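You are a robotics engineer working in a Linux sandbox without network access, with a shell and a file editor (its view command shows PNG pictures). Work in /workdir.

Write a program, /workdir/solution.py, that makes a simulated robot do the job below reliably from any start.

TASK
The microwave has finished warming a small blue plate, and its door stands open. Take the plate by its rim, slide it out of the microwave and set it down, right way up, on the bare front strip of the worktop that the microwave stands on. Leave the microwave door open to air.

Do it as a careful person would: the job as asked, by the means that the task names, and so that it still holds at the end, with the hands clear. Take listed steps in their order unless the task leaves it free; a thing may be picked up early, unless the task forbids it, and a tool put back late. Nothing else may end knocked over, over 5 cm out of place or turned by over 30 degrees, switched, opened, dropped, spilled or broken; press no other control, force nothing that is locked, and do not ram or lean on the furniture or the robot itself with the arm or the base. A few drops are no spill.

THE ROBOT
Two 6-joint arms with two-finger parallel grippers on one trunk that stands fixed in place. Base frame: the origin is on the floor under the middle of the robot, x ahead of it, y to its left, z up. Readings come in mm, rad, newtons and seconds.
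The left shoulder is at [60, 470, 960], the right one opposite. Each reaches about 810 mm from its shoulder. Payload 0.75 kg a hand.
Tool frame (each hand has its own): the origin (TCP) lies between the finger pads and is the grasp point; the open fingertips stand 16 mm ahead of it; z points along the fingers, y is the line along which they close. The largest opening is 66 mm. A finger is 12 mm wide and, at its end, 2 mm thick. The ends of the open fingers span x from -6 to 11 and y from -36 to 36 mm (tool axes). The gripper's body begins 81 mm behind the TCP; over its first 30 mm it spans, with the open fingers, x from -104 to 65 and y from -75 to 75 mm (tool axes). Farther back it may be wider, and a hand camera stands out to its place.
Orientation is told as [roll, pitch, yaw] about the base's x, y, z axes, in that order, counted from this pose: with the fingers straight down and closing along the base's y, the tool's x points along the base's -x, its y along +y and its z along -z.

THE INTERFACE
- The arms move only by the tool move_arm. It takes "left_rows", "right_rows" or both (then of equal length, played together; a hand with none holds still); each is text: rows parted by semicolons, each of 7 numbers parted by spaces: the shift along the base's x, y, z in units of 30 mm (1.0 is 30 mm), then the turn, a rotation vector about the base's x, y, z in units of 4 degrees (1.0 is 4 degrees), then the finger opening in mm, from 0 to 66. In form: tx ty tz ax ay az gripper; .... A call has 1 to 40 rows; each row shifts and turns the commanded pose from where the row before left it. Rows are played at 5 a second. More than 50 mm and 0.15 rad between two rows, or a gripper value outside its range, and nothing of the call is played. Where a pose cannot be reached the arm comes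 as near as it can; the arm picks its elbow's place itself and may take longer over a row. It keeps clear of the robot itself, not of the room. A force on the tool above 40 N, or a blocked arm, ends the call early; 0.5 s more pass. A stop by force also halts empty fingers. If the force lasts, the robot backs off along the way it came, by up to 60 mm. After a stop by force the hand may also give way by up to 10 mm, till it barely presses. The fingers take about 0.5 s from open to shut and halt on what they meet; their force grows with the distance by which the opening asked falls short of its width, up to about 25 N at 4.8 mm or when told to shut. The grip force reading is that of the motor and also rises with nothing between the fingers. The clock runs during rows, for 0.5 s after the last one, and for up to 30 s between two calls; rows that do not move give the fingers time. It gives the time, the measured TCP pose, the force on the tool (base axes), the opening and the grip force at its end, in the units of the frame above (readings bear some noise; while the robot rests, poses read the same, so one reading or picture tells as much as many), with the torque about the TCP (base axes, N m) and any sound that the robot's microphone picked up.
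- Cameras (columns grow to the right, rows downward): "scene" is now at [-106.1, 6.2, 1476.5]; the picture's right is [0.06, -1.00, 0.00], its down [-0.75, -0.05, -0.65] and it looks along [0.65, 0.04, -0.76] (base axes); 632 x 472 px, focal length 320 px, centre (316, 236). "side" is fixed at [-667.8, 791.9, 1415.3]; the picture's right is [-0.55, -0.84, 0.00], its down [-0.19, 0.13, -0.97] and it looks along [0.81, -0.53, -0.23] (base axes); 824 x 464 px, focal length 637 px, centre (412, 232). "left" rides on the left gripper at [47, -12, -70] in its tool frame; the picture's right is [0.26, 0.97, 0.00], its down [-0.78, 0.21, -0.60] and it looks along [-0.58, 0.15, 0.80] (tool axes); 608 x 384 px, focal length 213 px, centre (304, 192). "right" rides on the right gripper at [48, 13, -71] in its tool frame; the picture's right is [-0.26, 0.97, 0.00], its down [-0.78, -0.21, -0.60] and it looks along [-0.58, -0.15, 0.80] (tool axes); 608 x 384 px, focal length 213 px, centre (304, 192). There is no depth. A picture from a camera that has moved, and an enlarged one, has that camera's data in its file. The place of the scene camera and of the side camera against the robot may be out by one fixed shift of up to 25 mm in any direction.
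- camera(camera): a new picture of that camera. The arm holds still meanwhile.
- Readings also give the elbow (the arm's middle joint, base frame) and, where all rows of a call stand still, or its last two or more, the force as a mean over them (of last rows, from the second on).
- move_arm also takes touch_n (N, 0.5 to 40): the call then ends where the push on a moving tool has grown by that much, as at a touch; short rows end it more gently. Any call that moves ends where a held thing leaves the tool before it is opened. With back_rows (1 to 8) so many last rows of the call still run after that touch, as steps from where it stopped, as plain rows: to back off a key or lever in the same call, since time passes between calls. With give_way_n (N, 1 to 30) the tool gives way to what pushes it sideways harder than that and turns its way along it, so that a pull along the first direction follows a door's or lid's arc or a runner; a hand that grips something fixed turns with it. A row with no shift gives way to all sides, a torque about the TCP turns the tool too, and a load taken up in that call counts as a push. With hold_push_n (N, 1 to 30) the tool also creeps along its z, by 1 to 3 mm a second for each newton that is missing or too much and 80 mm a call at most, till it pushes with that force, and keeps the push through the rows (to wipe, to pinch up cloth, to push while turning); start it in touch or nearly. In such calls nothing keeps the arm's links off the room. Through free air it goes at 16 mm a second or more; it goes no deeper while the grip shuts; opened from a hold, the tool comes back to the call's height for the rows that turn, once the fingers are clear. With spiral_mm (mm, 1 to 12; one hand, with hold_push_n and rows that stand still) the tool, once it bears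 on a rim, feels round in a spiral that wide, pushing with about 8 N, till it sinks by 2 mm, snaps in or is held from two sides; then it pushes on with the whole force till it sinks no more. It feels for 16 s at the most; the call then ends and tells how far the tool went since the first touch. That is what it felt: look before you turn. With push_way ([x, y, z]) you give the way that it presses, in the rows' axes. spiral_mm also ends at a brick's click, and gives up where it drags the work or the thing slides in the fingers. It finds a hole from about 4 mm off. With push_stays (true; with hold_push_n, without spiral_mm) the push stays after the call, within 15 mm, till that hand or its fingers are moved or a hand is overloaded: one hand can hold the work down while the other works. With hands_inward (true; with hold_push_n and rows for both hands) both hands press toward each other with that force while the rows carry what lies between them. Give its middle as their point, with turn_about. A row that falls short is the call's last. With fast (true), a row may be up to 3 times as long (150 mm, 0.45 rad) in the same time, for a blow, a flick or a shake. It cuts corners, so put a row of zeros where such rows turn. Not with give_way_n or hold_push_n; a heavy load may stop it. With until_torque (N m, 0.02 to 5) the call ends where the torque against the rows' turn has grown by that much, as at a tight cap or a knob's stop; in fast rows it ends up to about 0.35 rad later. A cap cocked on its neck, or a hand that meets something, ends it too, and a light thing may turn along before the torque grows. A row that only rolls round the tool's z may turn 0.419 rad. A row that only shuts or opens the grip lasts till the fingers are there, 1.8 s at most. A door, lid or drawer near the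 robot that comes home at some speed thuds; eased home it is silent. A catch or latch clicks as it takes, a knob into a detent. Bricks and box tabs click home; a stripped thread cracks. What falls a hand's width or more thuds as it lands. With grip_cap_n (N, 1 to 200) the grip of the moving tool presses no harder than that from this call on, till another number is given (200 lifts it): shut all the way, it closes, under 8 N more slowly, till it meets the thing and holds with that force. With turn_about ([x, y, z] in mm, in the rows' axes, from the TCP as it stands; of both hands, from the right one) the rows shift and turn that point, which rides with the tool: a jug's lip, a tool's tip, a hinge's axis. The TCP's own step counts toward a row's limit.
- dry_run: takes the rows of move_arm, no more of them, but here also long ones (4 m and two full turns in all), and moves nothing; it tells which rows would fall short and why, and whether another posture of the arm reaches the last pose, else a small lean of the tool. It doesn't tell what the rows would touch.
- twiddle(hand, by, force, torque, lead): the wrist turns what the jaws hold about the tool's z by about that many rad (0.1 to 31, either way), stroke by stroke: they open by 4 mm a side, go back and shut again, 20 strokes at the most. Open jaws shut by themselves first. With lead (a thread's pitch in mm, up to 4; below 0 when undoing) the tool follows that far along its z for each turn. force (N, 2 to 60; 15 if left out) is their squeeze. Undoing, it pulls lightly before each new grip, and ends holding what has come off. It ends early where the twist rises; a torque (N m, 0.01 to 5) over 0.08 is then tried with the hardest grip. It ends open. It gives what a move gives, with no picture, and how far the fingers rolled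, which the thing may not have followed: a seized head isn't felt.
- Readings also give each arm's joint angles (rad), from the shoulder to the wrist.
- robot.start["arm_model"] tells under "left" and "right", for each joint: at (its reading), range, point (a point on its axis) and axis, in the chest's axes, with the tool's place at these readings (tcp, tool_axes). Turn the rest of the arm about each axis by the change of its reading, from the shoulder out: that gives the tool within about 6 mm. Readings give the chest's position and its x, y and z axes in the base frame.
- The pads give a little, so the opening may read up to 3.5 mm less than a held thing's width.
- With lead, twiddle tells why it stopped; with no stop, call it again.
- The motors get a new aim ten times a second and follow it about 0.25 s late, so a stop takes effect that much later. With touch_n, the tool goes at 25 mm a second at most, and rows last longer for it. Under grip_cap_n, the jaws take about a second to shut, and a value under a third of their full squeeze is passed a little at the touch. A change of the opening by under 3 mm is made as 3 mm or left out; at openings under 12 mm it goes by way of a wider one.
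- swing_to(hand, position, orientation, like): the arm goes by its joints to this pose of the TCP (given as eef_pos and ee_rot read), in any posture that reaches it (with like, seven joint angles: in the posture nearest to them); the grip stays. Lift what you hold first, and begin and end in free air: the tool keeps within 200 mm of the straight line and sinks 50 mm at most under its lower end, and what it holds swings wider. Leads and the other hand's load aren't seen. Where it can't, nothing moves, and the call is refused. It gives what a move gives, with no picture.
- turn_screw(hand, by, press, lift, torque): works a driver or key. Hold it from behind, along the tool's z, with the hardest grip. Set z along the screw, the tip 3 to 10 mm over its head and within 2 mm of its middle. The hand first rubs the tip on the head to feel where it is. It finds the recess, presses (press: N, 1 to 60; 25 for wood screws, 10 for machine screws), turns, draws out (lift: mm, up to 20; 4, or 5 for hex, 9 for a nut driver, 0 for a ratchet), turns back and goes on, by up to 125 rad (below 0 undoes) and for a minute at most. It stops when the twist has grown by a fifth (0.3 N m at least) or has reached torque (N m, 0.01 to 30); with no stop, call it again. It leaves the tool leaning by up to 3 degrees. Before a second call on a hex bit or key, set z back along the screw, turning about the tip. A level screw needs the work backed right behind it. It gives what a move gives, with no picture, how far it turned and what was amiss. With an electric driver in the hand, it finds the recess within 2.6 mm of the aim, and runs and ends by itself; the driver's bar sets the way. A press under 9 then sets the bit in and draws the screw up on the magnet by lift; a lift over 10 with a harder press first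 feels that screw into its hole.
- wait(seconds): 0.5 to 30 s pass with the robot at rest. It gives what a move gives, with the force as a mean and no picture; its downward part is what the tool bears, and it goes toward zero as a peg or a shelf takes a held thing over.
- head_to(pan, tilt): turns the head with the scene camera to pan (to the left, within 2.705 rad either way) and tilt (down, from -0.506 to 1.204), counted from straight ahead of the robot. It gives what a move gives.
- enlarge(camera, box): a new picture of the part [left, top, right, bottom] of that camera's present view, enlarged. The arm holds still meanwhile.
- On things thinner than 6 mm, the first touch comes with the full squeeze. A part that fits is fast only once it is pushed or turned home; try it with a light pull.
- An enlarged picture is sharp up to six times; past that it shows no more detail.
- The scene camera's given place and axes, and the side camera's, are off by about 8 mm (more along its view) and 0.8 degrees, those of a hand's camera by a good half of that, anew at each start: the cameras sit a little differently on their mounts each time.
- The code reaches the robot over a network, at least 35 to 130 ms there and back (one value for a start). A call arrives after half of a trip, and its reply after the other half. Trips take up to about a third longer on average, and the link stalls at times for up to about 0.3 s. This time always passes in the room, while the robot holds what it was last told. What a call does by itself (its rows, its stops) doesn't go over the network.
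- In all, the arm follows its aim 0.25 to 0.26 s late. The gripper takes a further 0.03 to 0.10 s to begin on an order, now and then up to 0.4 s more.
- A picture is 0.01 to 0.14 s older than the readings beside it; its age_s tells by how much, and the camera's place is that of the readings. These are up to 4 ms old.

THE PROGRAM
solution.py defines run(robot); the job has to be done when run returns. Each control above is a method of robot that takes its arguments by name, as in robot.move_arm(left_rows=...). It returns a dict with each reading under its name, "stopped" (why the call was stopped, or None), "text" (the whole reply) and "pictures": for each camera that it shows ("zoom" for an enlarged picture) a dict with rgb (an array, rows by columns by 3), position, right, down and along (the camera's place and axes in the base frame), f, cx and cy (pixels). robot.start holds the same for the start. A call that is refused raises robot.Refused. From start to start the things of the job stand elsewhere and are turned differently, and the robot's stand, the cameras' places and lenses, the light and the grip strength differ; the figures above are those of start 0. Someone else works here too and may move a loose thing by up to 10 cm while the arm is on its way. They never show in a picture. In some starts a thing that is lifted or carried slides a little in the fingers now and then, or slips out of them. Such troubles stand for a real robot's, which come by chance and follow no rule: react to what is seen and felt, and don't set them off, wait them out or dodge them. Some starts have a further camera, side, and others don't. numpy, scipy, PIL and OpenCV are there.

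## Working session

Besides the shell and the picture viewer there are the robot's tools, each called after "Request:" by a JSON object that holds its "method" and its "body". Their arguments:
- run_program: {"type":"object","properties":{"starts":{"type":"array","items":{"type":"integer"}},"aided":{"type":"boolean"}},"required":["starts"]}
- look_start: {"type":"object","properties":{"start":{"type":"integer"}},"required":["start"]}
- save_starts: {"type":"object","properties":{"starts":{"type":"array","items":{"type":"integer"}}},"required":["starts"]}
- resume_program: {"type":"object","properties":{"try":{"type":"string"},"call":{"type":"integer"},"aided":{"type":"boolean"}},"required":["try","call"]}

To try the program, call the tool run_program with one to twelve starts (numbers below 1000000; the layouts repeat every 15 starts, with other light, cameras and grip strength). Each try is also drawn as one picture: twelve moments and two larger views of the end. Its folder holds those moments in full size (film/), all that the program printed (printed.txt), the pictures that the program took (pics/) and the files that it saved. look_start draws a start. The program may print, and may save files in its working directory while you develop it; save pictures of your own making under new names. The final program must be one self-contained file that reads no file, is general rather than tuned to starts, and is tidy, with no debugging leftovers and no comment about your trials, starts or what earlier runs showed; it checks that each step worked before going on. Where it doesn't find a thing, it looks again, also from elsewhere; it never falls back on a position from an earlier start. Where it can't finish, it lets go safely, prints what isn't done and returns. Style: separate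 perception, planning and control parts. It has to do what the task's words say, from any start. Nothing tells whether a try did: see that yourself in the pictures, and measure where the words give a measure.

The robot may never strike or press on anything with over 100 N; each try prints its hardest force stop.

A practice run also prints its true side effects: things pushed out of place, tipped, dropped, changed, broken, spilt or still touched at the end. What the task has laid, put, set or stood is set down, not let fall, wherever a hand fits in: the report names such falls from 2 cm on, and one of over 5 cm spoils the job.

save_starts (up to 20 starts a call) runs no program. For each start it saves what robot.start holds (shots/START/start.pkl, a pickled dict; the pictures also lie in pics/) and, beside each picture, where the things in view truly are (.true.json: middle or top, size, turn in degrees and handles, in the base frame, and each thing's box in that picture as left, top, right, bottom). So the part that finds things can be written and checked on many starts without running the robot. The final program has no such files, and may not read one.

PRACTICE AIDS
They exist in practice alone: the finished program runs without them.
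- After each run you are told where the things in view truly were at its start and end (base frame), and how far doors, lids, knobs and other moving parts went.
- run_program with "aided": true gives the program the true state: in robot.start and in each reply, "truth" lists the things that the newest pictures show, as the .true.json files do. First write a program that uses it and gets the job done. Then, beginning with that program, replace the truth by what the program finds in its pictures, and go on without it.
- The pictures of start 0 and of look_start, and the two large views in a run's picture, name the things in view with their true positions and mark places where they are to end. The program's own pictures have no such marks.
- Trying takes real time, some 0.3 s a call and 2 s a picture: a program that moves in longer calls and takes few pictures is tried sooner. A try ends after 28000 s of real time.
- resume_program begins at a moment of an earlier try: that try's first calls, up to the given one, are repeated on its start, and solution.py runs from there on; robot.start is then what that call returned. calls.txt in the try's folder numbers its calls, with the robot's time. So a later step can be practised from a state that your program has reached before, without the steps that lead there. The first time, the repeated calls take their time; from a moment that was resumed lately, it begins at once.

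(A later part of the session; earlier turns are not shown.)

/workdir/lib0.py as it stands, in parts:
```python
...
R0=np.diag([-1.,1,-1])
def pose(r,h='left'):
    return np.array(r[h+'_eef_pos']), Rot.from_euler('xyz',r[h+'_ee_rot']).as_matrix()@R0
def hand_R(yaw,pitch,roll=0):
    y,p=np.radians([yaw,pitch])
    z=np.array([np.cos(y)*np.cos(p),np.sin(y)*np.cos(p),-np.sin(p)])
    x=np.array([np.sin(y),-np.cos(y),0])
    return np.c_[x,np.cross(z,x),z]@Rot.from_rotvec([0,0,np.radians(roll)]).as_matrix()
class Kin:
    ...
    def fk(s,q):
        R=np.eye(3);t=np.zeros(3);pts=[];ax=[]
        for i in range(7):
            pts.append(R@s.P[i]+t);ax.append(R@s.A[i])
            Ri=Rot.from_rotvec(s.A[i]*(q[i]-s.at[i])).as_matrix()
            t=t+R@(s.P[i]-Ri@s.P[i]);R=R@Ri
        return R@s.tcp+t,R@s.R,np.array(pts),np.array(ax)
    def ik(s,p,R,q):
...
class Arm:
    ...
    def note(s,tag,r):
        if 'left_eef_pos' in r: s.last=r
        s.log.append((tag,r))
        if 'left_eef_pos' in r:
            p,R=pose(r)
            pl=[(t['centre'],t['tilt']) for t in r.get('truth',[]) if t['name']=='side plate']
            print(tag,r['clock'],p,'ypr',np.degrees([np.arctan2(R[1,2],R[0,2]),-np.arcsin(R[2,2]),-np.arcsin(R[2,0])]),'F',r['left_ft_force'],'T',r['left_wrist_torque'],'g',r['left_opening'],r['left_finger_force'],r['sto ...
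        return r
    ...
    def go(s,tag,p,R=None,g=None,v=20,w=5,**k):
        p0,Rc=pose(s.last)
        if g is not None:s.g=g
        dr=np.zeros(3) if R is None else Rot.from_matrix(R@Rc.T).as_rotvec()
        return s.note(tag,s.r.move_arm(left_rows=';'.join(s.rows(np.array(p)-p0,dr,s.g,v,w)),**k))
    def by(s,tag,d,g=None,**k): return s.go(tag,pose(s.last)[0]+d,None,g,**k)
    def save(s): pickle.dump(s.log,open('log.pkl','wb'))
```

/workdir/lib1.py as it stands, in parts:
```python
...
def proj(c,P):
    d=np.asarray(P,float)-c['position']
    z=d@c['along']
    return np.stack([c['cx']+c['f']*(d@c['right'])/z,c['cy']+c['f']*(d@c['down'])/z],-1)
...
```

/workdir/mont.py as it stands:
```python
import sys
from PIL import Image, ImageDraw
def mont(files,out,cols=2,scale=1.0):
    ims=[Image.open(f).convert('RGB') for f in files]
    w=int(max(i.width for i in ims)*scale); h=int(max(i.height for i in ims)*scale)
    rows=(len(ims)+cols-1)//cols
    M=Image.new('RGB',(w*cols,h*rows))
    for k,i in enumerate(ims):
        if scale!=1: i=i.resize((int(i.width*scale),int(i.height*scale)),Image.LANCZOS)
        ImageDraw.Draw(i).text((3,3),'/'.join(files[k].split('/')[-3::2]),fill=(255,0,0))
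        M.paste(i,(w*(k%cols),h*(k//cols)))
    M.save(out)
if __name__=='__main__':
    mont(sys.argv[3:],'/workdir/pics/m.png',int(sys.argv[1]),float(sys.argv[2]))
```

Request:
{"method": "resume_program", "body": {"try": "008_start2", "call": 58, "aided": true}}

```text
start 2: the program ran to its end; ended at 80 s after 26 calls; force stops 1, the hardest at 40 N; side effects: none; picture: runs/009_start2/film.png
truly, at the start (base frame, mm): side plate middle [719.0, 424.0, 964.0], turned 76.0 degrees; left worktop top [480.0, -550.0, 900.0], turned -90.0 degrees; microwave door middle [348.0, 651.0, 1051.0], turned to 100.0 degrees (shut 0.0, open 100.0); soda maker head middle [449.0, -257.0, 1221.0], slid to 0.9 (shut 0.0, open 78.0); soda bottle middle [440.0, -257.0, 1010.0], turned -90.0 degrees; slice of bread middle [459.0, -52.0, 921.0]; bread board middle [460.0, -52.0, 907.0], turned -90.0 degrees; soda maker middle [490.0, -257.0, 1085.0], turned -90.0 degrees; soda maker gas button middle [552.0, -257.0, 1273.0], slid to -0.0 (shut 0.0, open 3.0); sponge middle [450.0, 750.0, 916.0]; milk jug middle [470.0, -420.0, 950.0], turned -90.0 degrees; toaster browning dial middle [622.0, -87.0, 938.0], turned to 100.0 degrees (shut 0.0, open 250.0); microwave time dial middle [523.0, 201.0, 1057.0], turned to 0.0 degrees (shut 0.0, open 330.0); toaster cancel button middle [625.0, -27.0, 938.0], slid to -0.0 (shut 0.0, open 2.0); microwave start button middle [532.0, 179.0, 949.0], slid to -0.0 (shut 0.0, open 2.0)
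truly, at the end (base frame, mm): side plate middle [461.0, 392.0, 912.0], turned 79.0 degrees; left worktop top [480.0, -550.0, 900.0], turned -90.0 degrees; soda maker head middle [449.0, -257.0, 1221.0], slid to 0.9 (shut 0.0, open 78.0); microwave stop button middle [532.0, 223.0, 949.0], slid to -0.0 (shut 0.0, open 2.0); microwave time dial middle [523.0, 201.0, 1057.0], turned to 0.0 degrees (shut 0.0, open 330.0); soda bottle middle [440.0, -257.0, 1010.0], turned -90.0 degrees; microwave door middle [348.0, 651.0, 1051.0], turned to 100.0 degrees (shut 0.0, open 100.0); microwave start button middle [532.0, 179.0, 949.0], slid to -0.0 (shut 0.0, open 2.0); slice of bread middle [459.0, -52.0, 921.0]; bread board middle [460.0, -52.0, 907.0], turned -90.0 degrees; soda maker middle [490.0, -257.0, 1085.0], turned -90.0 degrees; china cupboard drawer middle [560.0, 317.0, 761.0], slid to 0.0 (shut 0.0, open 414.0); soda maker gas button middle [552.0, -257.0, 1273.0], slid to -0.0 (shut 0.0, open 3.0); microwave turntable middle [729.0, 437.0, 948.0], turned to 0.6 degrees (shut 0.0, open 90.0); sponge middle [450.0, 750.0, 916.0]; milk jug middle [470.0, -420.0, 950.0], turned -90.0 degrees
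truly, parts that move: microwave door turns from 0 (shut) to 100 (open) degrees: 100 at the start, 100 to 100 on the way, 100 at the end; soda maker head slides from 0 (shut) to 78 (open) mm: 0.9 at the start, 0.9 to 0.9 on the way, 0.9 at the end; soda maker gas button slides from 0 (shut) to 3 (open) mm: -0 at the start, -0 to -0 on the way, -0 at the end; toaster browning dial turns from 0 (shut) to 250 (open) degrees: 100 at the start, 100 to 100 on the way, 100 at the end; microwave time dial turns from 0 (shut) to 330 (open) degrees: 0 at the start, 0 to 0 on the way, 0 at the end; toaster cancel button slides from 0 (shut) to 2 (open) mm: -0 at the start, -0 to -0 on the way, -0 at the end; microwave start button slides from 0 (shut) to 2 (open) mm: -0 at the start, -0 to -0 on the way, -0 at the end; microwave turntable turns from 0 (shut) to 90 (open) degrees: 0.6 at the start, 0.6 to 0.6 on the way, 0.6 at the end
w 65.9 [376.6 389.1 932.2] ypr [ 7.29 14.67 -4.13] F [2.3, -2.5, 6.9] T [-0.06, 0.58, 0.0] g 4.6 30.6 
pitch 67.2 [373.8 390.5 920.3] ypr [ 7.31 18.42 -2.69] F [-0.9, -1.5, -15.0] T [0.04, -0.15, 0.11] g 4.6 31.1 
    [([454.0, 393.0, 912.0], 0, [900.0, 924.0])]
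down 68.1 [374.5 389.6 921.1] ypr [ 7.02 18.17 -3.61] F [-1.5, -0.6, 2.4] T [-0.15, 0.58, -0.01] g 4.6 30.3 
    [([455.0, 392.0, 913.0], 1, [899.0, 927.0])]
down 68.8 [375.  389.3 920.1] ypr [ 6.96 17.65 -3.9 ] F [-2.9, 0.5, 7.5] T [-0.06, 0.58, 0.03] g 4.6 31.5 
    [([456.0, 392.0, 913.0], 1, [898.0, 927.0])]
down 69.7 [376.3 389.5 919.5] ypr [ 6.9  16.96 -3.9 ] F [-4.3, 2.3, 10.9] T [0.05, 0.37, 0.07] g 4.3 31.3 
    [([457.0, 392.0, 913.0], 2, [899.0, 928.0])]
down 70.5 [377.3 389.3 918.6] ypr [ 6.94 16.33 -4.3 ] F [-5.9, 3.2, 16.3] T [0.02, 0.26, 0.07] g 4.3 31.3 
    [([458.0, 392.0, 915.0], 3, [897.0, 933.0])]
down 71.3 [378.  389.1 918.2] ypr [ 6.78 15.75 -4.64] F [-9.6, 1.6, 21.3] T [0.05, 0.23, 0.11] g 4.3 29.8 
    [([458.0, 392.0, 915.0], 4, [896.0, 935.0])]
down 72.1 [378.7 389.  917.7] ypr [ 6.86 15.06 -4.98] F [-12.8, 5.8, 28.4] T [0.03, 0.12, 0.03] g 4.3 31.0 
    [([459.0, 392.0, 916.0], 5, [895.0, 937.0])]
down 73.2 [379.5 388.4 918. ] ypr [ 6.71 14.38 -4.7 ] F [-3.5, -1.7, -1.3] T [0.03, 0.54, 0.14] g 4.3 31.4 stopped in row 1 (left hand): the force on the tool passed its limit at 40 N (the readings are from after the stop); the commanded pose is now the measured one stops so far: 1, the hardest at 40 N stopped in row 1 (left hand): the force on the tool passed its limit at 40 N (the readings are from after the stop); the commanded pose is now the measured one
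    [([460.0, 392.0, 916.0], 5, [895.0, 937.0])]
open 74.2 [380.7 388.5 923.2] ypr [ 6.58 13.52 -4.58] F [-7.6, 0.1, 7.5] T [0.14, 0.63, 0.19] g 14.2 0.1  stops so far: 1, the hardest at 40 N
    [([461.0, 392.0, 912.0], 0, [900.0, 924.0])]
back 75.8 [362.9 384.6 922.2] ypr [ 6.81 14.55 -4.7 ] F [10.7, -5.9, -7.1] T [0.03, 0.29, -0.14] g 15.7 0.1  stops so far: 1, the hardest at 40 N
    [([461.0, 392.0, 912.0], 0, [900.0, 924.0])]
back 77.5 [342.7 383.5 924.3] ypr [ 6.81 14.83 -4.81] F [9.5, -6.5, -11.8] T [-0.08, 0.3, -0.18] g 16.2 0.0  stops so far: 1, the hardest at 40 N
    [([461.0, 392.0, 912.0], 0, [900.0, 924.0])]
up 79.5 [ 340.1  386.2 1020.3] ypr [ 7.22 14.96 -4.13] F [0.6, -2.6, -11.6] T [0.11, -0.22, 0.2] g 16.2 0.1  stops so far: 1, the hardest at 40 N
    [([461.0, 392.0, 912.0], 0, [900.0, 924.0])]
```

```bash
cd /workdir && cat > e1.py <<'E'
def run(robot):
    a=Arm(robot);a.g=16
    def z(cam,P,w):
        c=robot.camera(camera=cam)['pictures'][cam] if cam not in C else C[cam];C[cam]=c
        u,v=proj(c,P);H,W=c['rgb'].shape[:2];h=w*H/W
        a.note('z',robot.enlarge(camera=cam,box=[int(u-w),int(v-h),int(u+w),int(v+h)]))
    C={}
    try:
        a.note('w',robot.wait(seconds=0.5))
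        a.by('up',[0,0,60],g=66,v=15)
        z('scene',[540,400,1000],90)
        z('scene',[560,580,940],30)
        z('scene',[560,290,940],30)
        z('side',[560,420,1030],230)
        z('side',[560,540,940],69)
        z('side',[560,320,940],69)
    finally: a.save()
E
cat lib0.py lib1.py e1.py > solution.py; tail -2 runs/009_start2/calls.txt
```

```text
83 79.6 s camera
84 79.7 s enlarge
```

Request:
{"method": "resume_program", "body": {"try": "009_start2", "call": 82}}

```text
start 2: the program crashed; ended at 82 s after 8 calls; force stops 1, the hardest at 40 N; side effects: none; picture: runs/010_start2/film.png
truly, at the start (base frame, mm): side plate middle [719.0, 424.0, 964.0], turned 76.0 degrees; left worktop top [480.0, -550.0, 900.0], turned -90.0 degrees; microwave door middle [348.0, 651.0, 1051.0], turned to 100.0 degrees (shut 0.0, open 100.0); soda maker head middle [449.0, -257.0, 1221.0], slid to 0.9 (shut 0.0, open 78.0); soda bottle middle [440.0, -257.0, 1010.0], turned -90.0 degrees; slice of bread middle [459.0, -52.0, 921.0]; bread board middle [460.0, -52.0, 907.0], turned -90.0 degrees; soda maker middle [490.0, -257.0, 1085.0], turned -90.0 degrees; soda maker gas button middle [552.0, -257.0, 1273.0], slid to -0.0 (shut 0.0, open 3.0); sponge middle [450.0, 750.0, 916.0]; milk jug middle [470.0, -420.0, 950.0], turned -90.0 degrees; toaster browning dial middle [622.0, -87.0, 938.0], turned to 100.0 degrees (shut 0.0, open 250.0); microwave time dial middle [523.0, 201.0, 1057.0], turned to 0.0 degrees (shut 0.0, open 330.0); toaster cancel button middle [625.0, -27.0, 938.0], slid to -0.0 (shut 0.0, open 2.0); microwave start button middle [532.0, 179.0, 949.0], slid to -0.0 (shut 0.0, open 2.0)
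truly, at the end (base frame, mm): side plate middle [461.0, 392.0, 912.0], turned 79.0 degrees; left worktop top [480.0, -550.0, 900.0], turned -90.0 degrees; soda maker head middle [449.0, -257.0, 1221.0], slid to 0.9 (shut 0.0, open 78.0); microwave time dial middle [523.0, 201.0, 1057.0], turned to 0.0 degrees (shut 0.0, open 330.0); soda bottle middle [440.0, -257.0, 1010.0], turned -90.0 degrees; microwave door middle [348.0, 651.0, 1051.0], turned to 100.0 degrees (shut 0.0, open 100.0); microwave stop button middle [532.0, 223.0, 949.0], slid to -0.0 (shut 0.0, open 2.0); slice of bread middle [459.0, -52.0, 921.0]; microwave start button middle [532.0, 179.0, 949.0], slid to -0.0 (shut 0.0, open 2.0); bread board middle [460.0, -52.0, 907.0], turned -90.0 degrees; soda maker middle [490.0, -257.0, 1085.0], turned -90.0 degrees; soda maker gas button middle [552.0, -257.0, 1273.0], slid to -0.0 (shut 0.0, open 3.0); china cupboard drawer middle [560.0, 317.0, 761.0], slid to 0.0 (shut 0.0, open 414.0); milk jug middle [470.0, -420.0, 950.0], turned -90.0 degrees; toaster browning dial middle [622.0, -87.0, 938.0], turned to 100.0 degrees (shut 0.0, open 250.0); microwave turntable middle [729.0, 437.0, 948.0], turned to 0.6 degrees (shut 0.0, open 90.0)
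truly, parts that move: microwave door turns from 0 (shut) to 100 (open) degrees: 100 at the start, 100 to 100 on the way, 100 at the end; soda maker head slides from 0 (shut) to 78 (open) mm: 0.9 at the start, 0.9 to 0.9 on the way, 0.9 at the end; soda maker gas button slides from 0 (shut) to 3 (open) mm: -0 at the start, -0 to -0 on the way, -0 at the end; toaster browning dial turns from 0 (shut) to 250 (open) degrees: 100 at the start, 100 to 100 on the way, 100 at the end; microwave time dial turns from 0 (shut) to 330 (open) degrees: 0 at the start, 0 to 0 on the way, 0 at the end; toaster cancel button slides from 0 (shut) to 2 (open) mm: -0 at the start, -0 to -0 on the way, -0 at the end; microwave start button slides from 0 (shut) to 2 (open) mm: -0 at the start, -0 to -0 on the way, -0 at the end; microwave stop button slides from 0 (shut) to 2 (open) mm: -0 at the start, -0 to -0 on the way, -0 at the end
w 80.6 [ 340.   386.2 1020.6] ypr [ 7.16 14.96 -4.13] F [1.7, -2.0, -12.7] T [0.09, -0.23, 0.18] g 16.2 0.1  stops so far: 1, the hardest at 40 N
up 81.9 [ 341.8  383.7 1079.6] ypr [ 7.12 15.08 -4.01] F [4.4, 0.5, -10.0] T [-0.05, 0.01, -0.37] g 66.1 0.0  stops so far: 1, the hardest at 40 N
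Traceback (most recent call last):
  File "solution.py", line 127, in run
    z('side',[560,420,1030],230)
    ~^^^^^^^^^^^^^^^^^^^^^^^^^^^
  File "solution.py", line 119, in z
    a.note('z',robot.enlarge(camera=cam,box=[int(u-w),int(v-h),int(u+w),int(v+h)]))
               ~~~~~~~~~~~~~^^^^^^^^^^^^^^^^^^^^^^^^^^^^^^^^^^^^^^^^^^^^^^^^^^^^^^
Refused: -20 is not a number from 0 to 824
```

```bash
cd /workdir && python3 mont.py 2 1 $(ls runs/010_start2/pics/*zoom.png | tail -6); ls runs/010_start2/pics/*zoom.png | tail -6
```

```text
runs/010_start2/pics/105_zoom.png
runs/010_start2/pics/106_zoom.png
runs/010_start2/pics/107_zoom.png
```

View /workdir/pics/m.png

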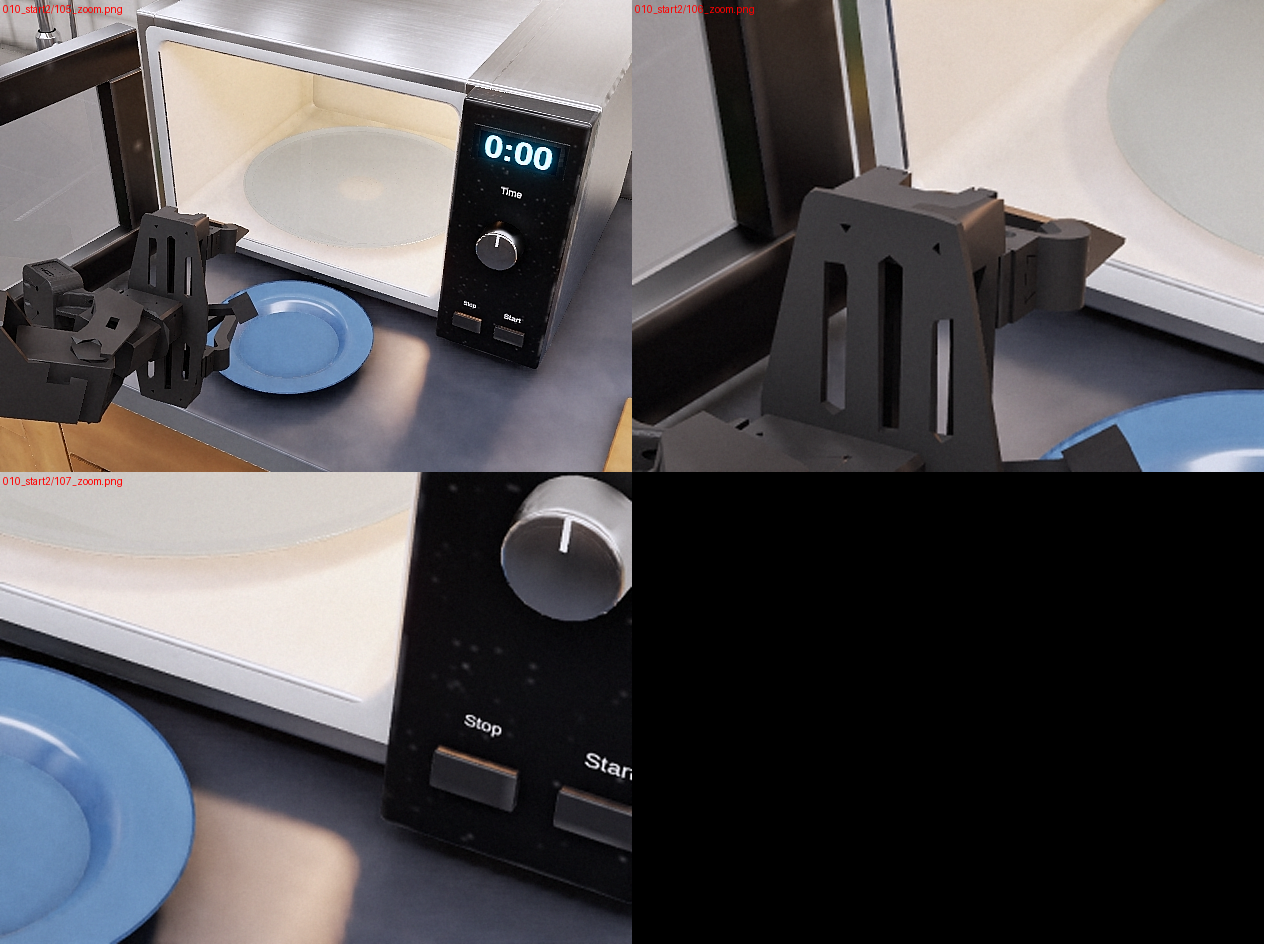

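```bash
cd /workdir && ls && cat > e1.py <<'E'
def run(robot):
    a=Arm(robot)
    import builtins
    note=a.note
    def quiet(tag,r):
        if 'left_eef_pos' in r: a.last=r
        a.log.append((tag,r))
        if 'out of reach' in r['text'] or r['stopped']: print(tag,r['text'][-300:])
        return r
    a.note=quiet
    def plate(r): return np.array([t for t in r['truth'] if t['name']=='side plate'][0]['centre'])+[0,0,12]
    def z(cam,P,mm):
        c=C[cam];u,v=proj(c,P);H,W=c['rgb'].shape[:2];w=max(mm*c['f']/((P-c['position'])@c['along']),W/12+1);h=w*H/W
        u=np.clip(u,w,W-w);v=np.clip(v,h,H-h)
        a.note('z'+cam,robot.enlarge(camera=cam,box=[int(u-w),int(v-h),int(u+w),int(v+h)]))
    C=dict(robot.start['pictures'])
    e=[t for t in robot.start['truth'] if t['name']=='left worktop'][0]['top']
    O=np.array([e[0]+80,e[1]+988,900.]);c=plate(robot.start)
    try:
        p,R=pose(a.last)
        az=np.arctan2(p[1]-470,p[0]-60)
        Ru=Rot.from_rotvec([0,-0.45,0]).as_matrix()@R0
        a.go('up',[p[0],p[1],1260],Rot.from_rotvec([0.45*np.sin(az),-0.45*np.cos(az),0]).as_matrix()@R0,v=30)
        a.go('up',[280,500,1260],Ru,v=30)
        a.note('h',robot.head_to(pan=float(np.arctan2(O[1],O[0]+150)),tilt=0.65))
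        C['scene']=a.note('c',robot.camera(camera='scene'))['pictures']['scene']
        z('scene',O+[-30,-40,100],360)
        z('scene',c,130)
        if 'side' in C: z('side',O+[0,-40,110],420)
        a.go('roll',[330,450,1260],hand_R(-4,35),v=30,w=8)
        a.go('down',[O[0]-140,O[1]-30,1080],hand_R(np.degrees(np.arctan2(O[1]-500,O[0]-200))+3,0),v=30,w=8,g=40) if 0 else None
        q=np.array(a.last['left_joint angles'])
        R=hand_R(8,12);d=hand_R(8,0)[:,2]
        K=Kin(robot.start);P=np.array([O[0]-90,O[1]-25,1050]);q1,_=K.ik(P,R,[0.2,0,0,2.2,0.8,-0.4,0.8])
        rows=[];p0,R_0=pose(a.last)
        for t in np.linspace(0,1,25)[1:]:
            qq=q+(q1-q)*t;qq[0]=q[0]+(q1[0]-q[0])*min(1,3*t)
            p1,R1=K.fk(qq)[:2];rows+=a.rows(p1-p0,Rot.from_matrix(R1@R_0.T).as_rotvec(),40,45,8);p0,R_0=p1,R1
        a.g=40;a.note('joint',robot.move_arm(left_rows=';'.join(rows)));print(q1,a.last['left_joint angles'])
        c=plate(a.note('c',robot.camera(camera='left')))
        a.go('pre',c-175*d+[0,0,50],hand_R(8,19))
        c=plate(a.note('c',robot.camera(camera='left')))
        a.note('zf',robot.enlarge(camera='left',box=[203,90,405,218]))
        a.go('pre',c-135*d+[0,0,35],hand_R(8,19))
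        c=plate(a.note('c',robot.camera(camera='left')))
        a.note('zf',robot.enlarge(camera='left',box=[203,90,405,218]))
        z('scene',c,130)
    finally: a.save()
E
cat lib0.py lib1.py e1.py > solution.py
```

```text
e1.py
lib0.py
lib1.py
mont.py
pics
rimfit0.py
runs
shots
solution.py
start0
summ.py
t.py
util.py
```

Request:
{"method": "run_program", "body": {"starts": [1,4,6,22,9,11,27], "aided": true}}

```text
start 1: the program ran to its end; ended at 20 s after 17 calls; force stops 0; side effects: none; picture: runs/011_start1/film.png
truly, at the start (base frame, mm): side plate middle [727.0, 441.0, 964.0], turned 138.0 degrees; left worktop top [480.0, -550.0, 900.0], turned -90.0 degrees; soda maker head middle [449.0, -236.0, 1221.0], slid to 0.5 (shut 0.0, open 78.0); soda bottle middle [440.0, -236.0, 1010.0], turned -90.0 degrees; microwave time dial middle [523.0, 202.0, 1057.0], turned to 0.0 degrees (shut 0.0, open 330.0); slice of bread middle [459.0, -31.0, 921.0]; bread board middle [460.0, -31.0, 907.0], turned -90.0 degrees; soda maker middle [490.0, -236.0, 1085.0], turned -90.0 degrees; microwave start button middle [532.0, 180.0, 949.0], slid to -0.0 (shut 0.0, open 2.0); microwave stop button middle [532.0, 224.0, 949.0], slid to -0.0 (shut 0.0, open 2.0); soda maker gas button middle [552.0, -236.0, 1273.0], slid to -0.0 (shut 0.0, open 3.0); toaster cancel button middle [625.0, -6.0, 938.0], slid to -0.0 (shut 0.0, open 2.0); milk jug middle [470.0, -420.0, 950.0], turned -90.0 degrees; toaster browning dial middle [622.0, -66.0, 938.0], turned to 100.0 degrees (shut 0.0, open 250.0)
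truly, at the end (base frame, mm): side plate middle [727.0, 441.0, 964.0], turned 138.0 degrees; left worktop top [480.0, -550.0, 900.0], turned -90.0 degrees; microwave turntable middle [728.0, 438.0, 948.0], turned to 0.0 degrees (shut 0.0, open 90.0); microwave stop button middle [532.0, 224.0, 949.0], slid to -0.0 (shut 0.0, open 2.0); microwave time dial middle [523.0, 202.0, 1057.0], turned to 0.0 degrees (shut 0.0, open 330.0); soda maker head middle [449.0, -236.0, 1221.0], slid to 0.5 (shut 0.0, open 78.0); soda bottle middle [440.0, -236.0, 1010.0], turned -90.0 degrees; microwave start button middle [532.0, 180.0, 949.0], slid to -0.0 (shut 0.0, open 2.0); china cupboard drawer middle [560.0, 317.0, 761.0], slid to 0.0 (shut 0.0, open 414.0); slice of bread middle [459.0, -31.0, 921.0]; bread board middle [460.0, -31.0, 907.0], turned -90.0 degrees; soda maker middle [490.0, -236.0, 1085.0], turned -90.0 degrees; microwave door middle [348.0, 652.0, 1051.0], turned to 100.0 degrees (shut 0.0, open 100.0); soda maker gas button middle [552.0, -236.0, 1273.0], slid to -0.0 (shut 0.0, open 3.0); sponge middle [450.0, 750.0, 916.0]; milk jug middle [470.0, -420.0, 950.0], turned -90.0 degrees
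truly, parts that move: soda maker head slides from 0 (shut) to 78 (open) mm: 0.5 at the start, 0.5 to 0.5 on the way, 0.5 at the end; microwave time dial turns from 0 (shut) to 330 (open) degrees: 0 at the start, 0 to 0 on the way, 0 at the end; microwave start button slides from 0 (shut) to 2 (open) mm: -0 at the start, -0 to -0 on the way, -0 at the end; microwave stop button slides from 0 (shut) to 2 (open) mm: -0 at the start, -0 to -0 on the way, -0 at the end; soda maker gas button slides from 0 (shut) to 3 (open) mm: -0 at the start, -0 to -0 on the way, -0 at the end; toaster cancel button slides from 0 (shut) to 2 (open) mm: -0 at the start, -0 to -0 on the way, -0 at the end; toaster browning dial turns from 0 (shut) to 250 (open) degrees: 100 at the start, 100 to 100 on the way, 100 at the end; microwave door turns from 0 (shut) to 100 (open) degrees: 100 at the start, 100 to 100 on the way, 100 at the end
up 0
right_joint angles: [1.044, 0.218, 0.0, 1.061, -0.002, 1.876, 1.042]
right_elbow: [122.1, -363.8, 1240.0]
left joints allow a turn about the tool's z of: [4.014, -1.92]
chest position: [-0.1, 0.2, 960.0]
chest axes: [[1.0, 0.0, 0.0], [0.0, 1.0, 0.0], [0.0, 0.0, 1.0]]
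head pan, tilt: [0.072, 0.508]
[ 0.37 -0.24  0.    2.43  0.97 -0.62  0.81] [0.379, -0.25, 0.0, 2.436, 0.976, -0.628, 0.815]

start 4: the program ran to its end; ended at 18 s after 17 calls; force stops 0; side effects: none; picture: runs/011_start4/film.png
truly, at the start (base frame, mm): side plate middle [683.0, 474.0, 964.0], turned -75.0 degrees; left worktop top [430.0, -550.0, 900.0], turned -90.0 degrees; microwave door middle [298.0, 652.0, 1051.0], turned to 100.0 degrees (shut 0.0, open 100.0); milk jug middle [420.0, -420.0, 950.0], turned -90.0 degrees; soda maker head middle [344.0, -190.0, 1221.0], slid to 0.5 (shut 0.0, open 78.0); hand coffee mill crank middle [500.0, -702.0, 1077.0], turned to -0.0 degrees (shut 0.0, open 360.0); soda maker middle [385.0, -190.0, 1085.0], turned -90.0 degrees; soda bottle middle [335.0, -190.0, 1010.0], turned -90.0 degrees; soda maker gas button middle [447.0, -190.0, 1273.0], slid to -0.0 (shut 0.0, open 3.0); hand coffee mill middle [500.0, -650.0, 977.0], turned -90.0 degrees; coffee mill drawer middle [490.0, -650.0, 931.0], slid to -0.0 (shut 0.0, open 75.0); sponge middle [400.0, 750.0, 916.0]; milk frother start button middle [622.0, -410.0, 927.0], slid to -0.0 (shut 0.0, open 3.0); frother jug middle [700.0, -431.0, 987.0], turned -90.0 degrees
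truly, at the end (base frame, mm): side plate middle [675.0, 438.0, 964.0], turned -75.0 degrees; left worktop top [430.0, -550.0, 900.0], turned -90.0 degrees; microwave turntable middle [678.0, 438.0, 948.0], turned to 0.0 degrees (shut 0.0, open 90.0); milk jug middle [420.0, -420.0, 950.0], turned -90.0 degrees; microwave stop button middle [482.0, 224.0, 949.0], slid to -0.0 (shut 0.0, open 2.0); microwave time dial middle [473.0, 202.0, 1057.0], turned to 0.0 degrees (shut 0.0, open 330.0); soda maker head middle [344.0, -190.0, 1221.0], slid to 0.5 (shut 0.0, open 78.0); china cupboard drawer middle [510.0, 317.0, 761.0], slid to 0.0 (shut 0.0, open 414.0); microwave start button middle [482.0, 180.0, 949.0], slid to -0.0 (shut 0.0, open 2.0); hand coffee mill crank middle [500.0, -702.0, 1077.0], turned to -0.0 degrees (shut 0.0, open 360.0); microwave door middle [298.0, 652.0, 1051.0], turned to 100.0 degrees (shut 0.0, open 100.0); soda maker middle [385.0, -190.0, 1085.0], turned -90.0 degrees; soda bottle middle [335.0, -190.0, 1010.0], turned -90.0 degrees; soda maker gas button middle [447.0, -190.0, 1273.0], slid to -0.0 (shut 0.0, open 3.0); hand coffee mill middle [500.0, -650.0, 977.0], turned -90.0 degrees; sponge middle [400.0, 750.0, 916.0]
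truly, parts that move: microwave door turns from 0 (shut) to 100 (open) degrees: 100 at the start, 100 to 100 on the way, 100 at the end; soda maker head slides from 0 (shut) to 78 (open) mm: 0.5 at the start, 0.5 to 0.5 on the way, 0.5 at the end; hand coffee mill crank turns from 0 (shut) to 360 (open) degrees: -0 at the start, -0 to -0 on the way, -0 at the end; soda maker gas button slides from 0 (shut) to 3 (open) mm: -0 at the start, -0 to -0 on the way, -0 at the end; coffee mill drawer slides from 0 (shut) to 75 (open) mm: -0 at the start, -0 to -0 on the way, -0 at the end; milk frother start button slides from 0 (shut) to 3 (open) mm: -0 at the start, -0 to -0 on the way, -0 at the end; microwave time dial turns from 0 (shut) to 330 (open) degrees: 0 at the start, 0 to 0 on the way, 0 at the end; microwave stop button slides from 0 (shut) to 2 (open) mm: -0 at the start, -0 to -0 on the way, -0 at the end
[ 0.47 -0.4   0.    2.57  1.11 -0.67  0.71] [0.483, -0.417, 0.0, 2.571, 1.11, -0.684, 0.712]

start 6: the program ran to its end; ended at 17 s after 17 calls; force stops 0; side effects: none; picture: runs/011_start6/film.png
truly, at the start (base frame, mm): side plate middle [768.0, 373.0, 964.0], turned -61.0 degrees; left worktop top [530.0, -600.0, 900.0], turned -90.0 degrees; microwave door middle [398.0, 601.0, 1051.0], turned to 100.0 degrees (shut 0.0, open 100.0); soda maker head middle [499.0, -204.0, 1221.0], slid to 0.6 (shut 0.0, open 78.0); soda bottle middle [490.0, -204.0, 1010.0], turned -90.0 degrees; soda maker middle [540.0, -204.0, 1085.0], turned -90.0 degrees; soda maker gas button middle [602.0, -204.0, 1273.0], slid to -0.0 (shut 0.0, open 3.0); sponge middle [500.0, 700.0, 916.0]; slice of bread middle [509.0, 1.0, 921.0];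 bread board middle [510.0, 1.0, 907.0], turned -90.0 degrees; milk jug middle [520.0, -470.0, 950.0], turned -90.0 degrees; microwave time dial middle [573.0, 151.0, 1057.0], turned to 0.0 degrees (shut 0.0, open 330.0)
truly, at the end (base frame, mm): side plate middle [768.0, 373.0, 964.0], turned -61.0 degrees; microwave turntable middle [779.0, 387.0, 948.0], turned to 0.0 degrees (shut 0.0, open 90.0); microwave stop button middle [582.0, 173.0, 949.0], slid to -0.0 (shut 0.0, open 2.0); soda maker head middle [499.0, -204.0, 1221.0], slid to 0.6 (shut 0.0, open 78.0); microwave time dial middle [573.0, 151.0, 1057.0], turned to 0.0 degrees (shut 0.0, open 330.0); microwave start button middle [582.0, 129.0, 949.0], slid to -0.0 (shut 0.0, open 2.0); soda bottle middle [490.0, -204.0, 1010.0], turned -90.0 degrees; china cupboard drawer middle [610.0, 267.0, 761.0], slid to 0.0 (shut 0.0, open 414.0); soda maker middle [540.0, -204.0, 1085.0], turned -90.0 degrees; soda maker gas button middle [602.0, -204.0, 1273.0], slid to -0.0 (shut 0.0, open 3.0); microwave door middle [398.0, 601.0, 1051.0], turned to 100.0 degrees (shut 0.0, open 100.0); slice of bread middle [509.0, 1.0, 921.0]; bread board middle [510.0, 1.0, 907.0], turned -90.0 degrees; toaster lever middle [781.0, -4.0, 1026.0], slid to -0.0 (shut 0.0, open 76.0); toaster browning dial middle [672.0, -34.0, 938.0], turned to 100.0 degrees (shut 0.0, open 250.0); toaster middle [812.0, -4.0, 995.0], turned -90.0 degrees
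truly, parts that move: microwave door turns from 0 (shut) to 100 (open) degrees: 100 at the start, 100 to 100 on the way, 100 at the end; soda maker head slides from 0 (shut) to 78 (open) mm: 0.6 at the start, 0.6 to 0.6 on the way, 0.6 at the end; soda maker gas button slides from 0 (shut) to 3 (open) mm: -0 at the start, -0 to -0 on the way, -0 at the end; microwave time dial turns from 0 (shut) to 330 (open) degrees: 0 at the start, 0 to 0 on the way, 0 at the end; microwave stop button slides from 0 (shut) to 2 (open) mm: -0 at the start, -0 to -0 on the way, -0 at the end; microwave start button slides from 0 (shut) to 2 (open) mm: -0 at the start, -0 to -0 on the way, -0 at the end; microwave turntable turns from 0 (shut) to 90 (open) degrees: 0 at the start, 0 to 0 on the way, 0 at the end; china cupboard drawer slides from 0 (shut) to 414 (open) mm: 0 at the start, 0 to 0 on the way, 0 at the end
[ 0.47 -0.03  0.    2.2   1.1  -0.67  0.72] [0.471, -0.042, 0.0, 2.217, 1.07, -0.679, 0.752]

start 22: the program ran to its end; ended at 17 s after 17 calls; force stops 0; side effects: none; picture: runs/011_start22/film.png
truly, at the start (base frame, mm): side plate middle [668.0, 499.0, 964.0], turned -90.0 degrees; left worktop top [430.0, -500.0, 900.0], turned -90.0 degrees; microwave door middle [298.0, 702.0, 1051.0], turned to 100.0 degrees (shut 0.0, open 100.0); soda maker head middle [399.0, -228.0, 1221.0], slid to 0.5 (shut 0.0, open 78.0); soda bottle middle [390.0, -228.0, 1010.0], turned -90.0 degrees; soda maker middle [440.0, -228.0, 1085.0], turned -90.0 degrees; slice of bread middle [409.0, -23.0, 921.0]; bread board middle [410.0, -23.0, 907.0], turned -90.0 degrees; soda maker gas button middle [502.0, -228.0, 1273.0], slid to -0.0 (shut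 0.0, open 3.0); milk jug middle [420.0, -370.0, 950.0], turned -90.0 degrees; sponge middle [400.0, 800.0, 916.0]; toaster browning dial middle [572.0, -58.0, 938.0], turned to 100.0 degrees (shut 0.0, open 250.0); toaster cancel button middle [575.0, 2.0, 938.0], slid to -0.0 (shut 0.0, open 2.0); microwave time dial middle [473.0, 251.0, 1057.0], turned to 0.0 degrees (shut 0.0, open 330.0); toaster lever middle [681.0, -28.0, 1026.0], slid to -0.0 (shut 0.0, open 76.0); microwave start button middle [482.0, 229.0, 949.0], slid to -0.0 (shut 0.0, open 2.0)
truly, at the end (base frame, mm): side plate middle [680.0, 471.0, 964.0], turned -90.0 degrees; left worktop top [430.0, -500.0, 900.0], turned -90.0 degrees; microwave turntable middle [679.0, 487.0, 948.0], turned to 0.0 degrees (shut 0.0, open 90.0); soda maker head middle [399.0, -228.0, 1221.0], slid to 0.5 (shut 0.0, open 78.0); soda bottle middle [390.0, -228.0, 1010.0], turned -90.0 degrees; microwave stop button middle [482.0, 273.0, 949.0], slid to -0.0 (shut 0.0, open 2.0); microwave time dial middle [473.0, 251.0, 1057.0], turned to 0.0 degrees (shut 0.0, open 330.0); microwave start button middle [482.0, 229.0, 949.0], slid to -0.0 (shut 0.0, open 2.0); soda maker middle [440.0, -228.0, 1085.0], turned -90.0 degrees; slice of bread middle [409.0, -23.0, 921.0]; china cupboard drawer middle [510.0, 367.0, 761.0], slid to 0.0 (shut 0.0, open 414.0); bread board middle [410.0, -23.0, 907.0], turned -90.0 degrees; soda maker gas button middle [502.0, -228.0, 1273.0], slid to -0.0 (shut 0.0, open 3.0); microwave door middle [298.0, 702.0, 1051.0], turned to 100.0 degrees (shut 0.0, open 100.0); milk jug middle [420.0, -370.0, 950.0], turned -90.0 degrees; sponge middle [400.0, 800.0, 916.0]
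truly, parts that move: microwave door turns from 0 (shut) to 100 (open) degrees: 100 at the start, 100 to 100 on the way, 100 at the end; soda maker head slides from 0 (shut) to 78 (open) mm: 0.5 at the start, 0.5 to 0.5 on the way, 0.5 at the end; soda maker gas button slides from 0 (shut) to 3 (open) mm: -0 at the start, -0 to -0 on the way, -0 at the end; toaster browning dial turns from 0 (shut) to 250 (open) degrees: 100 at the start, 100 to 100 on the way, 100 at the end; toaster cancel button slides from 0 (shut) to 2 (open) mm: -0 at the start, -0 to -0 on the way, -0 at the end; microwave time dial turns from 0 (shut) to 330 (open) degrees: 0 at the start, 0 to 0 on the way, 0 at the end; toaster lever slides from 0 (shut) to 76 (open) mm: -0 at the start, -0 to -0 on the way, -0 at the end; microwave start button slides from 0 (shut) to 2 (open) mm: -0 at the start, -0 to -0 on the way, -0 at the end
[ 0.2  -0.47  0.    2.61  0.79 -0.48  0.92] [0.22, -0.506, 0.0, 2.623, 0.824, -0.49, 0.887]

start 9: the program ran to its end; ended at 16 s after 17 calls; force stops 0; side effects: none; picture: runs/011_start9/film.png
truly, at the start (base frame, mm): side plate middle [760.0, 509.0, 964.0], turned 6.0 degrees; left worktop top [530.0, -500.0, 900.0], turned -90.0 degrees; microwave door middle [398.0, 702.0, 1051.0], turned to 100.0 degrees (shut 0.0, open 100.0); soda maker head middle [499.0, -202.0, 1221.0], slid to 0.6 (shut 0.0, open 78.0); soda bottle middle [490.0, -202.0, 1010.0], turned -90.0 degrees; sponge middle [500.0, 800.0, 916.0]; soda maker middle [540.0, -202.0, 1085.0], turned -90.0 degrees; slice of bread middle [509.0, 3.0, 921.0]; soda maker gas button middle [602.0, -202.0, 1273.0], slid to -0.0 (shut 0.0, open 3.0); bread board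 middle [510.0, 3.0, 907.0], turned -90.0 degrees; milk jug middle [520.0, -370.0, 950.0], turned -90.0 degrees; microwave time dial middle [573.0, 252.0, 1057.0], turned to 0.0 degrees (shut 0.0, open 330.0)
truly, at the end (base frame, mm): side plate middle [760.0, 509.0, 964.0], turned 6.0 degrees; left worktop top [530.0, -500.0, 900.0], turned -90.0 degrees; microwave turntable middle [779.0, 488.0, 948.0], turned to 0.0 degrees (shut 0.0, open 90.0); microwave stop button middle [582.0, 274.0, 949.0], slid to -0.0 (shut 0.0, open 2.0); microwave time dial middle [573.0, 252.0, 1057.0], turned to 0.0 degrees (shut 0.0, open 330.0); soda maker head middle [499.0, -202.0, 1221.0], slid to 0.6 (shut 0.0, open 78.0); china cupboard drawer middle [610.0, 367.0, 761.0], slid to 0.0 (shut 0.0, open 414.0); microwave start button middle [582.0, 230.0, 949.0], slid to -0.0 (shut 0.0, open 2.0); soda bottle middle [490.0, -202.0, 1010.0], turned -90.0 degrees; microwave door middle [398.0, 702.0, 1051.0], turned to 100.0 degrees (shut 0.0, open 100.0); sponge middle [500.0, 800.0, 916.0]; soda maker middle [540.0, -202.0, 1085.0], turned -90.0 degrees; slice of bread middle [509.0, 3.0, 921.0]; soda maker gas button middle [602.0, -202.0, 1273.0], slid to -0.0 (shut 0.0, open 3.0); bread board middle [510.0, 3.0, 907.0], turned -90.0 degrees; milk jug middle [520.0, -370.0, 950.0], turned -90.0 degrees
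truly, parts that move: microwave door turns from 0 (shut) to 100 (open) degrees: 100 at the start, 100 to 100 on the way, 100 at the end; soda maker head slides from 0 (shut) to 78 (open) mm: 0.6 at the start, 0.6 to 0.6 on the way, 0.6 at the end; soda maker gas button slides from 0 (shut) to 3 (open) mm: -0 at the start, -0 to -0 on the way, -0 at the end; microwave time dial turns from 0 (shut) to 330 (open) degrees: 0 at the start, 0 to 0 on the way, 0 at the end; microwave stop button slides from 0 (shut) to 2 (open) mm: -0 at the start, -0 to -0 on the way, -0 at the end; microwave start button slides from 0 (shut) to 2 (open) mm: -0 at the start, -0 to -0 on the way, -0 at the end; microwave turntable turns from 0 (shut) to 90 (open) degrees: 0 at the start, 0 to 0 on the way, 0 at the end; china cupboard drawer slides from 0 (shut) to 414 (open) mm: 0 at the start, 0 to 0 on the way, 0 at the end
[ 0.13 -0.12  0.    2.31  0.6  -0.47  1.08] [0.133, -0.133, 0.0, 2.32, 0.588, -0.492, 1.103]

start 11: the program ran to its end; ended at 20 s after 17 calls; force stops 0; side effects: none; picture: runs/011_start11/film.png
truly, at the start (base frame, mm): side plate middle [675.0, 394.0, 964.0], turned -27.0 degrees; left worktop top [430.0, -600.0, 900.0], turned -90.0 degrees; soda maker head middle [399.0, -314.0, 1221.0], slid to 0.6 (shut 0.0, open 78.0); microwave time dial middle [473.0, 151.0, 1057.0], turned to 0.0 degrees (shut 0.0, open 330.0); soda bottle middle [390.0, -314.0, 1010.0], turned -90.0 degrees; soda maker middle [440.0, -314.0, 1085.0], turned -90.0 degrees; soda maker gas button middle [502.0, -314.0, 1273.0], slid to -0.0 (shut 0.0, open 3.0); microwave start button middle [482.0, 129.0, 949.0], slid to -0.0 (shut 0.0, open 2.0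); slice of bread middle [409.0, -109.0, 921.0]; microwave stop button middle [482.0, 173.0, 949.0], slid to -0.0 (shut 0.0, open 2.0); bread board middle [410.0, -109.0, 907.0], turned -90.0 degrees; toaster browning dial middle [571.0, -144.0, 938.0], turned to 100.0 degrees (shut 0.0, open 250.0); milk jug middle [420.0, -470.0, 950.0], turned -90.0 degrees; toaster cancel button middle [575.0, -84.0, 938.0], slid to -0.0 (shut 0.0, open 2.0); toaster lever middle [681.0, -114.0, 1026.0], slid to -0.0 (shut 0.0, open 76.0)
truly, at the end (base frame, mm): side plate middle [675.0, 394.0, 964.0], turned -27.0 degrees; left worktop top [430.0, -600.0, 900.0], turned -90.0 degrees; microwave turntable middle [679.0, 387.0, 948.0], turned to -0.0 degrees (shut 0.0, open 90.0); soda maker head middle [399.0, -314.0, 1221.0], slid to 0.6 (shut 0.0, open 78.0); microwave stop button middle [482.0, 173.0, 949.0], slid to -0.0 (shut 0.0, open 2.0); soda bottle middle [390.0, -314.0, 1010.0], turned -90.0 degrees; microwave time dial middle [473.0, 151.0, 1057.0], turned to 0.0 degrees (shut 0.0, open 330.0); soda maker middle [440.0, -314.0, 1085.0], turned -90.0 degrees; microwave start button middle [482.0, 129.0, 949.0], slid to -0.0 (shut 0.0, open 2.0); soda maker gas button middle [502.0, -314.0, 1273.0], slid to -0.0 (shut 0.0, open 3.0); china cupboard drawer middle [510.0, 267.0, 761.0], slid to 0.0 (shut 0.0, open 414.0); slice of bread middle [409.0, -109.0, 921.0]; bread board middle [410.0, -109.0, 907.0], turned -90.0 degrees; toaster browning dial middle [571.0, -144.0, 938.0], turned to 100.0 degrees (shut 0.0, open 250.0); microwave door middle [298.0, 602.0, 1051.0], turned to 100.0 degrees (shut 0.0, open 100.0); milk jug middle [420.0, -470.0, 950.0], turned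 -90.0 degrees
truly, parts that move: soda maker head slides from 0 (shut) to 78 (open) mm: 0.6 at the start, 0.6 to 0.6 on the way, 0.6 at the end; microwave time dial turns from 0 (shut) to 330 (open) degrees: 0 at the start, 0 to 0 on the way, 0 at the end; soda maker gas button slides from 0 (shut) to 3 (open) mm: -0 at the start, -0 to -0 on the way, -0 at the end; microwave start button slides from 0 (shut) to 2 (open) mm: -0 at the start, -0 to -0 on the way, -0 at the end; microwave stop button slides from 0 (shut) to 2 (open) mm: -0 at the start, -0 to -0 on the way, -0 at the end; toaster browning dial turns from 0 (shut) to 250 (open) degrees: 100 at the start, 100 to 100 on the way, 100 at the end; toaster cancel button slides from 0 (shut) to 2 (open) mm: -0 at the start, -0 to -0 on the way, -0 at the end; toaster lever slides from 0 (shut) to 76 (open) mm: -0 at the start, -0 to -0 on the way, -0 at the end
up : 0.0
right_joint angles: [0.867, 0.117, 0.0, 1.103, 0.0, 1.934, 0.866]
right_elbow: [120.9, -398.0, 1251.0]
left joints allow a turn about the tool's z of: [4.014, -1.92]
chest position: [0.2, 0.0, 960.3]
chest axes: [[1.0, 0.0, 0.0], [0.0, 1.0, 0.0], [0.0, 0.0, 1.0]]
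head pan, tilt: [0.009, 0.627]
[ 0.68 -0.3   0.    2.48  1.28 -0.84  0.64] [0.703, -0.337, 0.0, 2.491, 1.293, -0.859, 0.623]

start 27: the program ran to its end; ended at 16 s after 17 calls; force stops 0; side effects: none; picture: runs/011_start27/film.png
truly, at the start (base frame, mm): side plate middle [724.0, 331.0, 964.0], turned 109.0 degrees; left worktop top [480.0, -650.0, 900.0], turned -90.0 degrees; microwave door middle [348.0, 551.0, 1051.0], turned to 100.0 degrees (shut 0.0, open 100.0); soda maker head middle [449.0, -366.0, 1221.0], slid to 0.5 (shut 0.0, open 78.0); soda bottle middle [440.0, -366.0, 1010.0], turned -90.0 degrees; slice of bread middle [459.0, -161.0, 921.0]; bread board middle [460.0, -161.0, 907.0], turned -90.0 degrees; soda maker middle [490.0, -366.0, 1085.0], turned -90.0 degrees; sponge middle [450.0, 650.0, 916.0]; soda maker gas button middle [552.0, -366.0, 1273.0], slid to -0.0 (shut 0.0, open 3.0); toaster browning dial middle [621.0, -196.0, 938.0], turned to 100.0 degrees (shut 0.0, open 250.0); milk jug middle [470.0, -520.0, 950.0], turned -90.0 degrees; toaster cancel button middle [625.0, -136.0, 938.0], slid to -0.0 (shut 0.0, open 2.0); microwave time dial middle [523.0, 101.0, 1057.0], turned to 0.0 degrees (shut 0.0, open 330.0); microwave start button middle [532.0, 79.0, 949.0], slid to -0.0 (shut 0.0, open 2.0)
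truly, at the end (base frame, mm): side plate middle [724.0, 331.0, 964.0], turned 109.0 degrees; left worktop top [480.0, -650.0, 900.0], turned -90.0 degrees; microwave turntable middle [729.0, 337.0, 948.0], turned to 0.0 degrees (shut 0.0, open 90.0); microwave stop button middle [532.0, 123.0, 949.0], slid to -0.0 (shut 0.0, open 2.0); microwave time dial middle [523.0, 101.0, 1057.0], turned to 0.0 degrees (shut 0.0, open 330.0); soda maker head middle [449.0, -366.0, 1221.0], slid to 0.5 (shut 0.0, open 78.0); microwave start button middle [532.0, 79.0, 949.0], slid to -0.0 (shut 0.0, open 2.0); soda bottle middle [440.0, -366.0, 1010.0], turned -90.0 degrees; china cupboard drawer middle [560.0, 217.0, 761.0], slid to 0.0 (shut 0.0, open 414.0); slice of bread middle [459.0, -161.0, 921.0]; bread board middle [460.0, -161.0, 907.0], turned -90.0 degrees; soda maker middle [490.0, -366.0, 1085.0], turned -90.0 degrees; microwave door middle [348.0, 551.0, 1051.0], turned to 100.0 degrees (shut 0.0, open 100.0); soda maker gas button middle [552.0, -366.0, 1273.0], slid to -0.0 (shut 0.0, open 3.0); sponge middle [450.0, 650.0, 916.0]; toaster browning dial middle [621.0, -196.0, 938.0], turned to 100.0 degrees (shut 0.0, open 250.0)
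truly, parts that move: microwave door turns from 0 (shut) to 100 (open) degrees: 100 at the start, 100 to 100 on the way, 100 at the end; soda maker head slides from 0 (shut) to 78 (open) mm: 0.5 at the start, 0.5 to 0.5 on the way, 0.5 at the end; soda maker gas button slides from 0 (shut) to 3 (open) mm: -0 at the start, -0 to -0 on the way, -0 at the end; toaster browning dial turns from 0 (shut) to 250 (open) degrees: 100 at the start, 100 to 100 on the way, 100 at the end; toaster cancel button slides from 0 (shut) to 2 (open) mm: -0 at the start, -0 to -0 on the way, -0 at the end; microwave time dial turns from 0 (shut) to 330 (open) degrees: 0 at the start, 0 to 0 on the way, 0 at the end; microwave start button slides from 0 (shut) to 2 (open) mm: -0 at the start, -0 to -0 on the way, -0 at the end; microwave stop button slides from 0 (shut) to 2 (open) mm: -0 at the start, -0 to -0 on the way, -0 at the end
[ 0.71 -0.07  0.    2.25  1.3  -0.86  0.63] [0.714, -0.075, 0.0, 2.251, 1.292, -0.869, 0.641]
```

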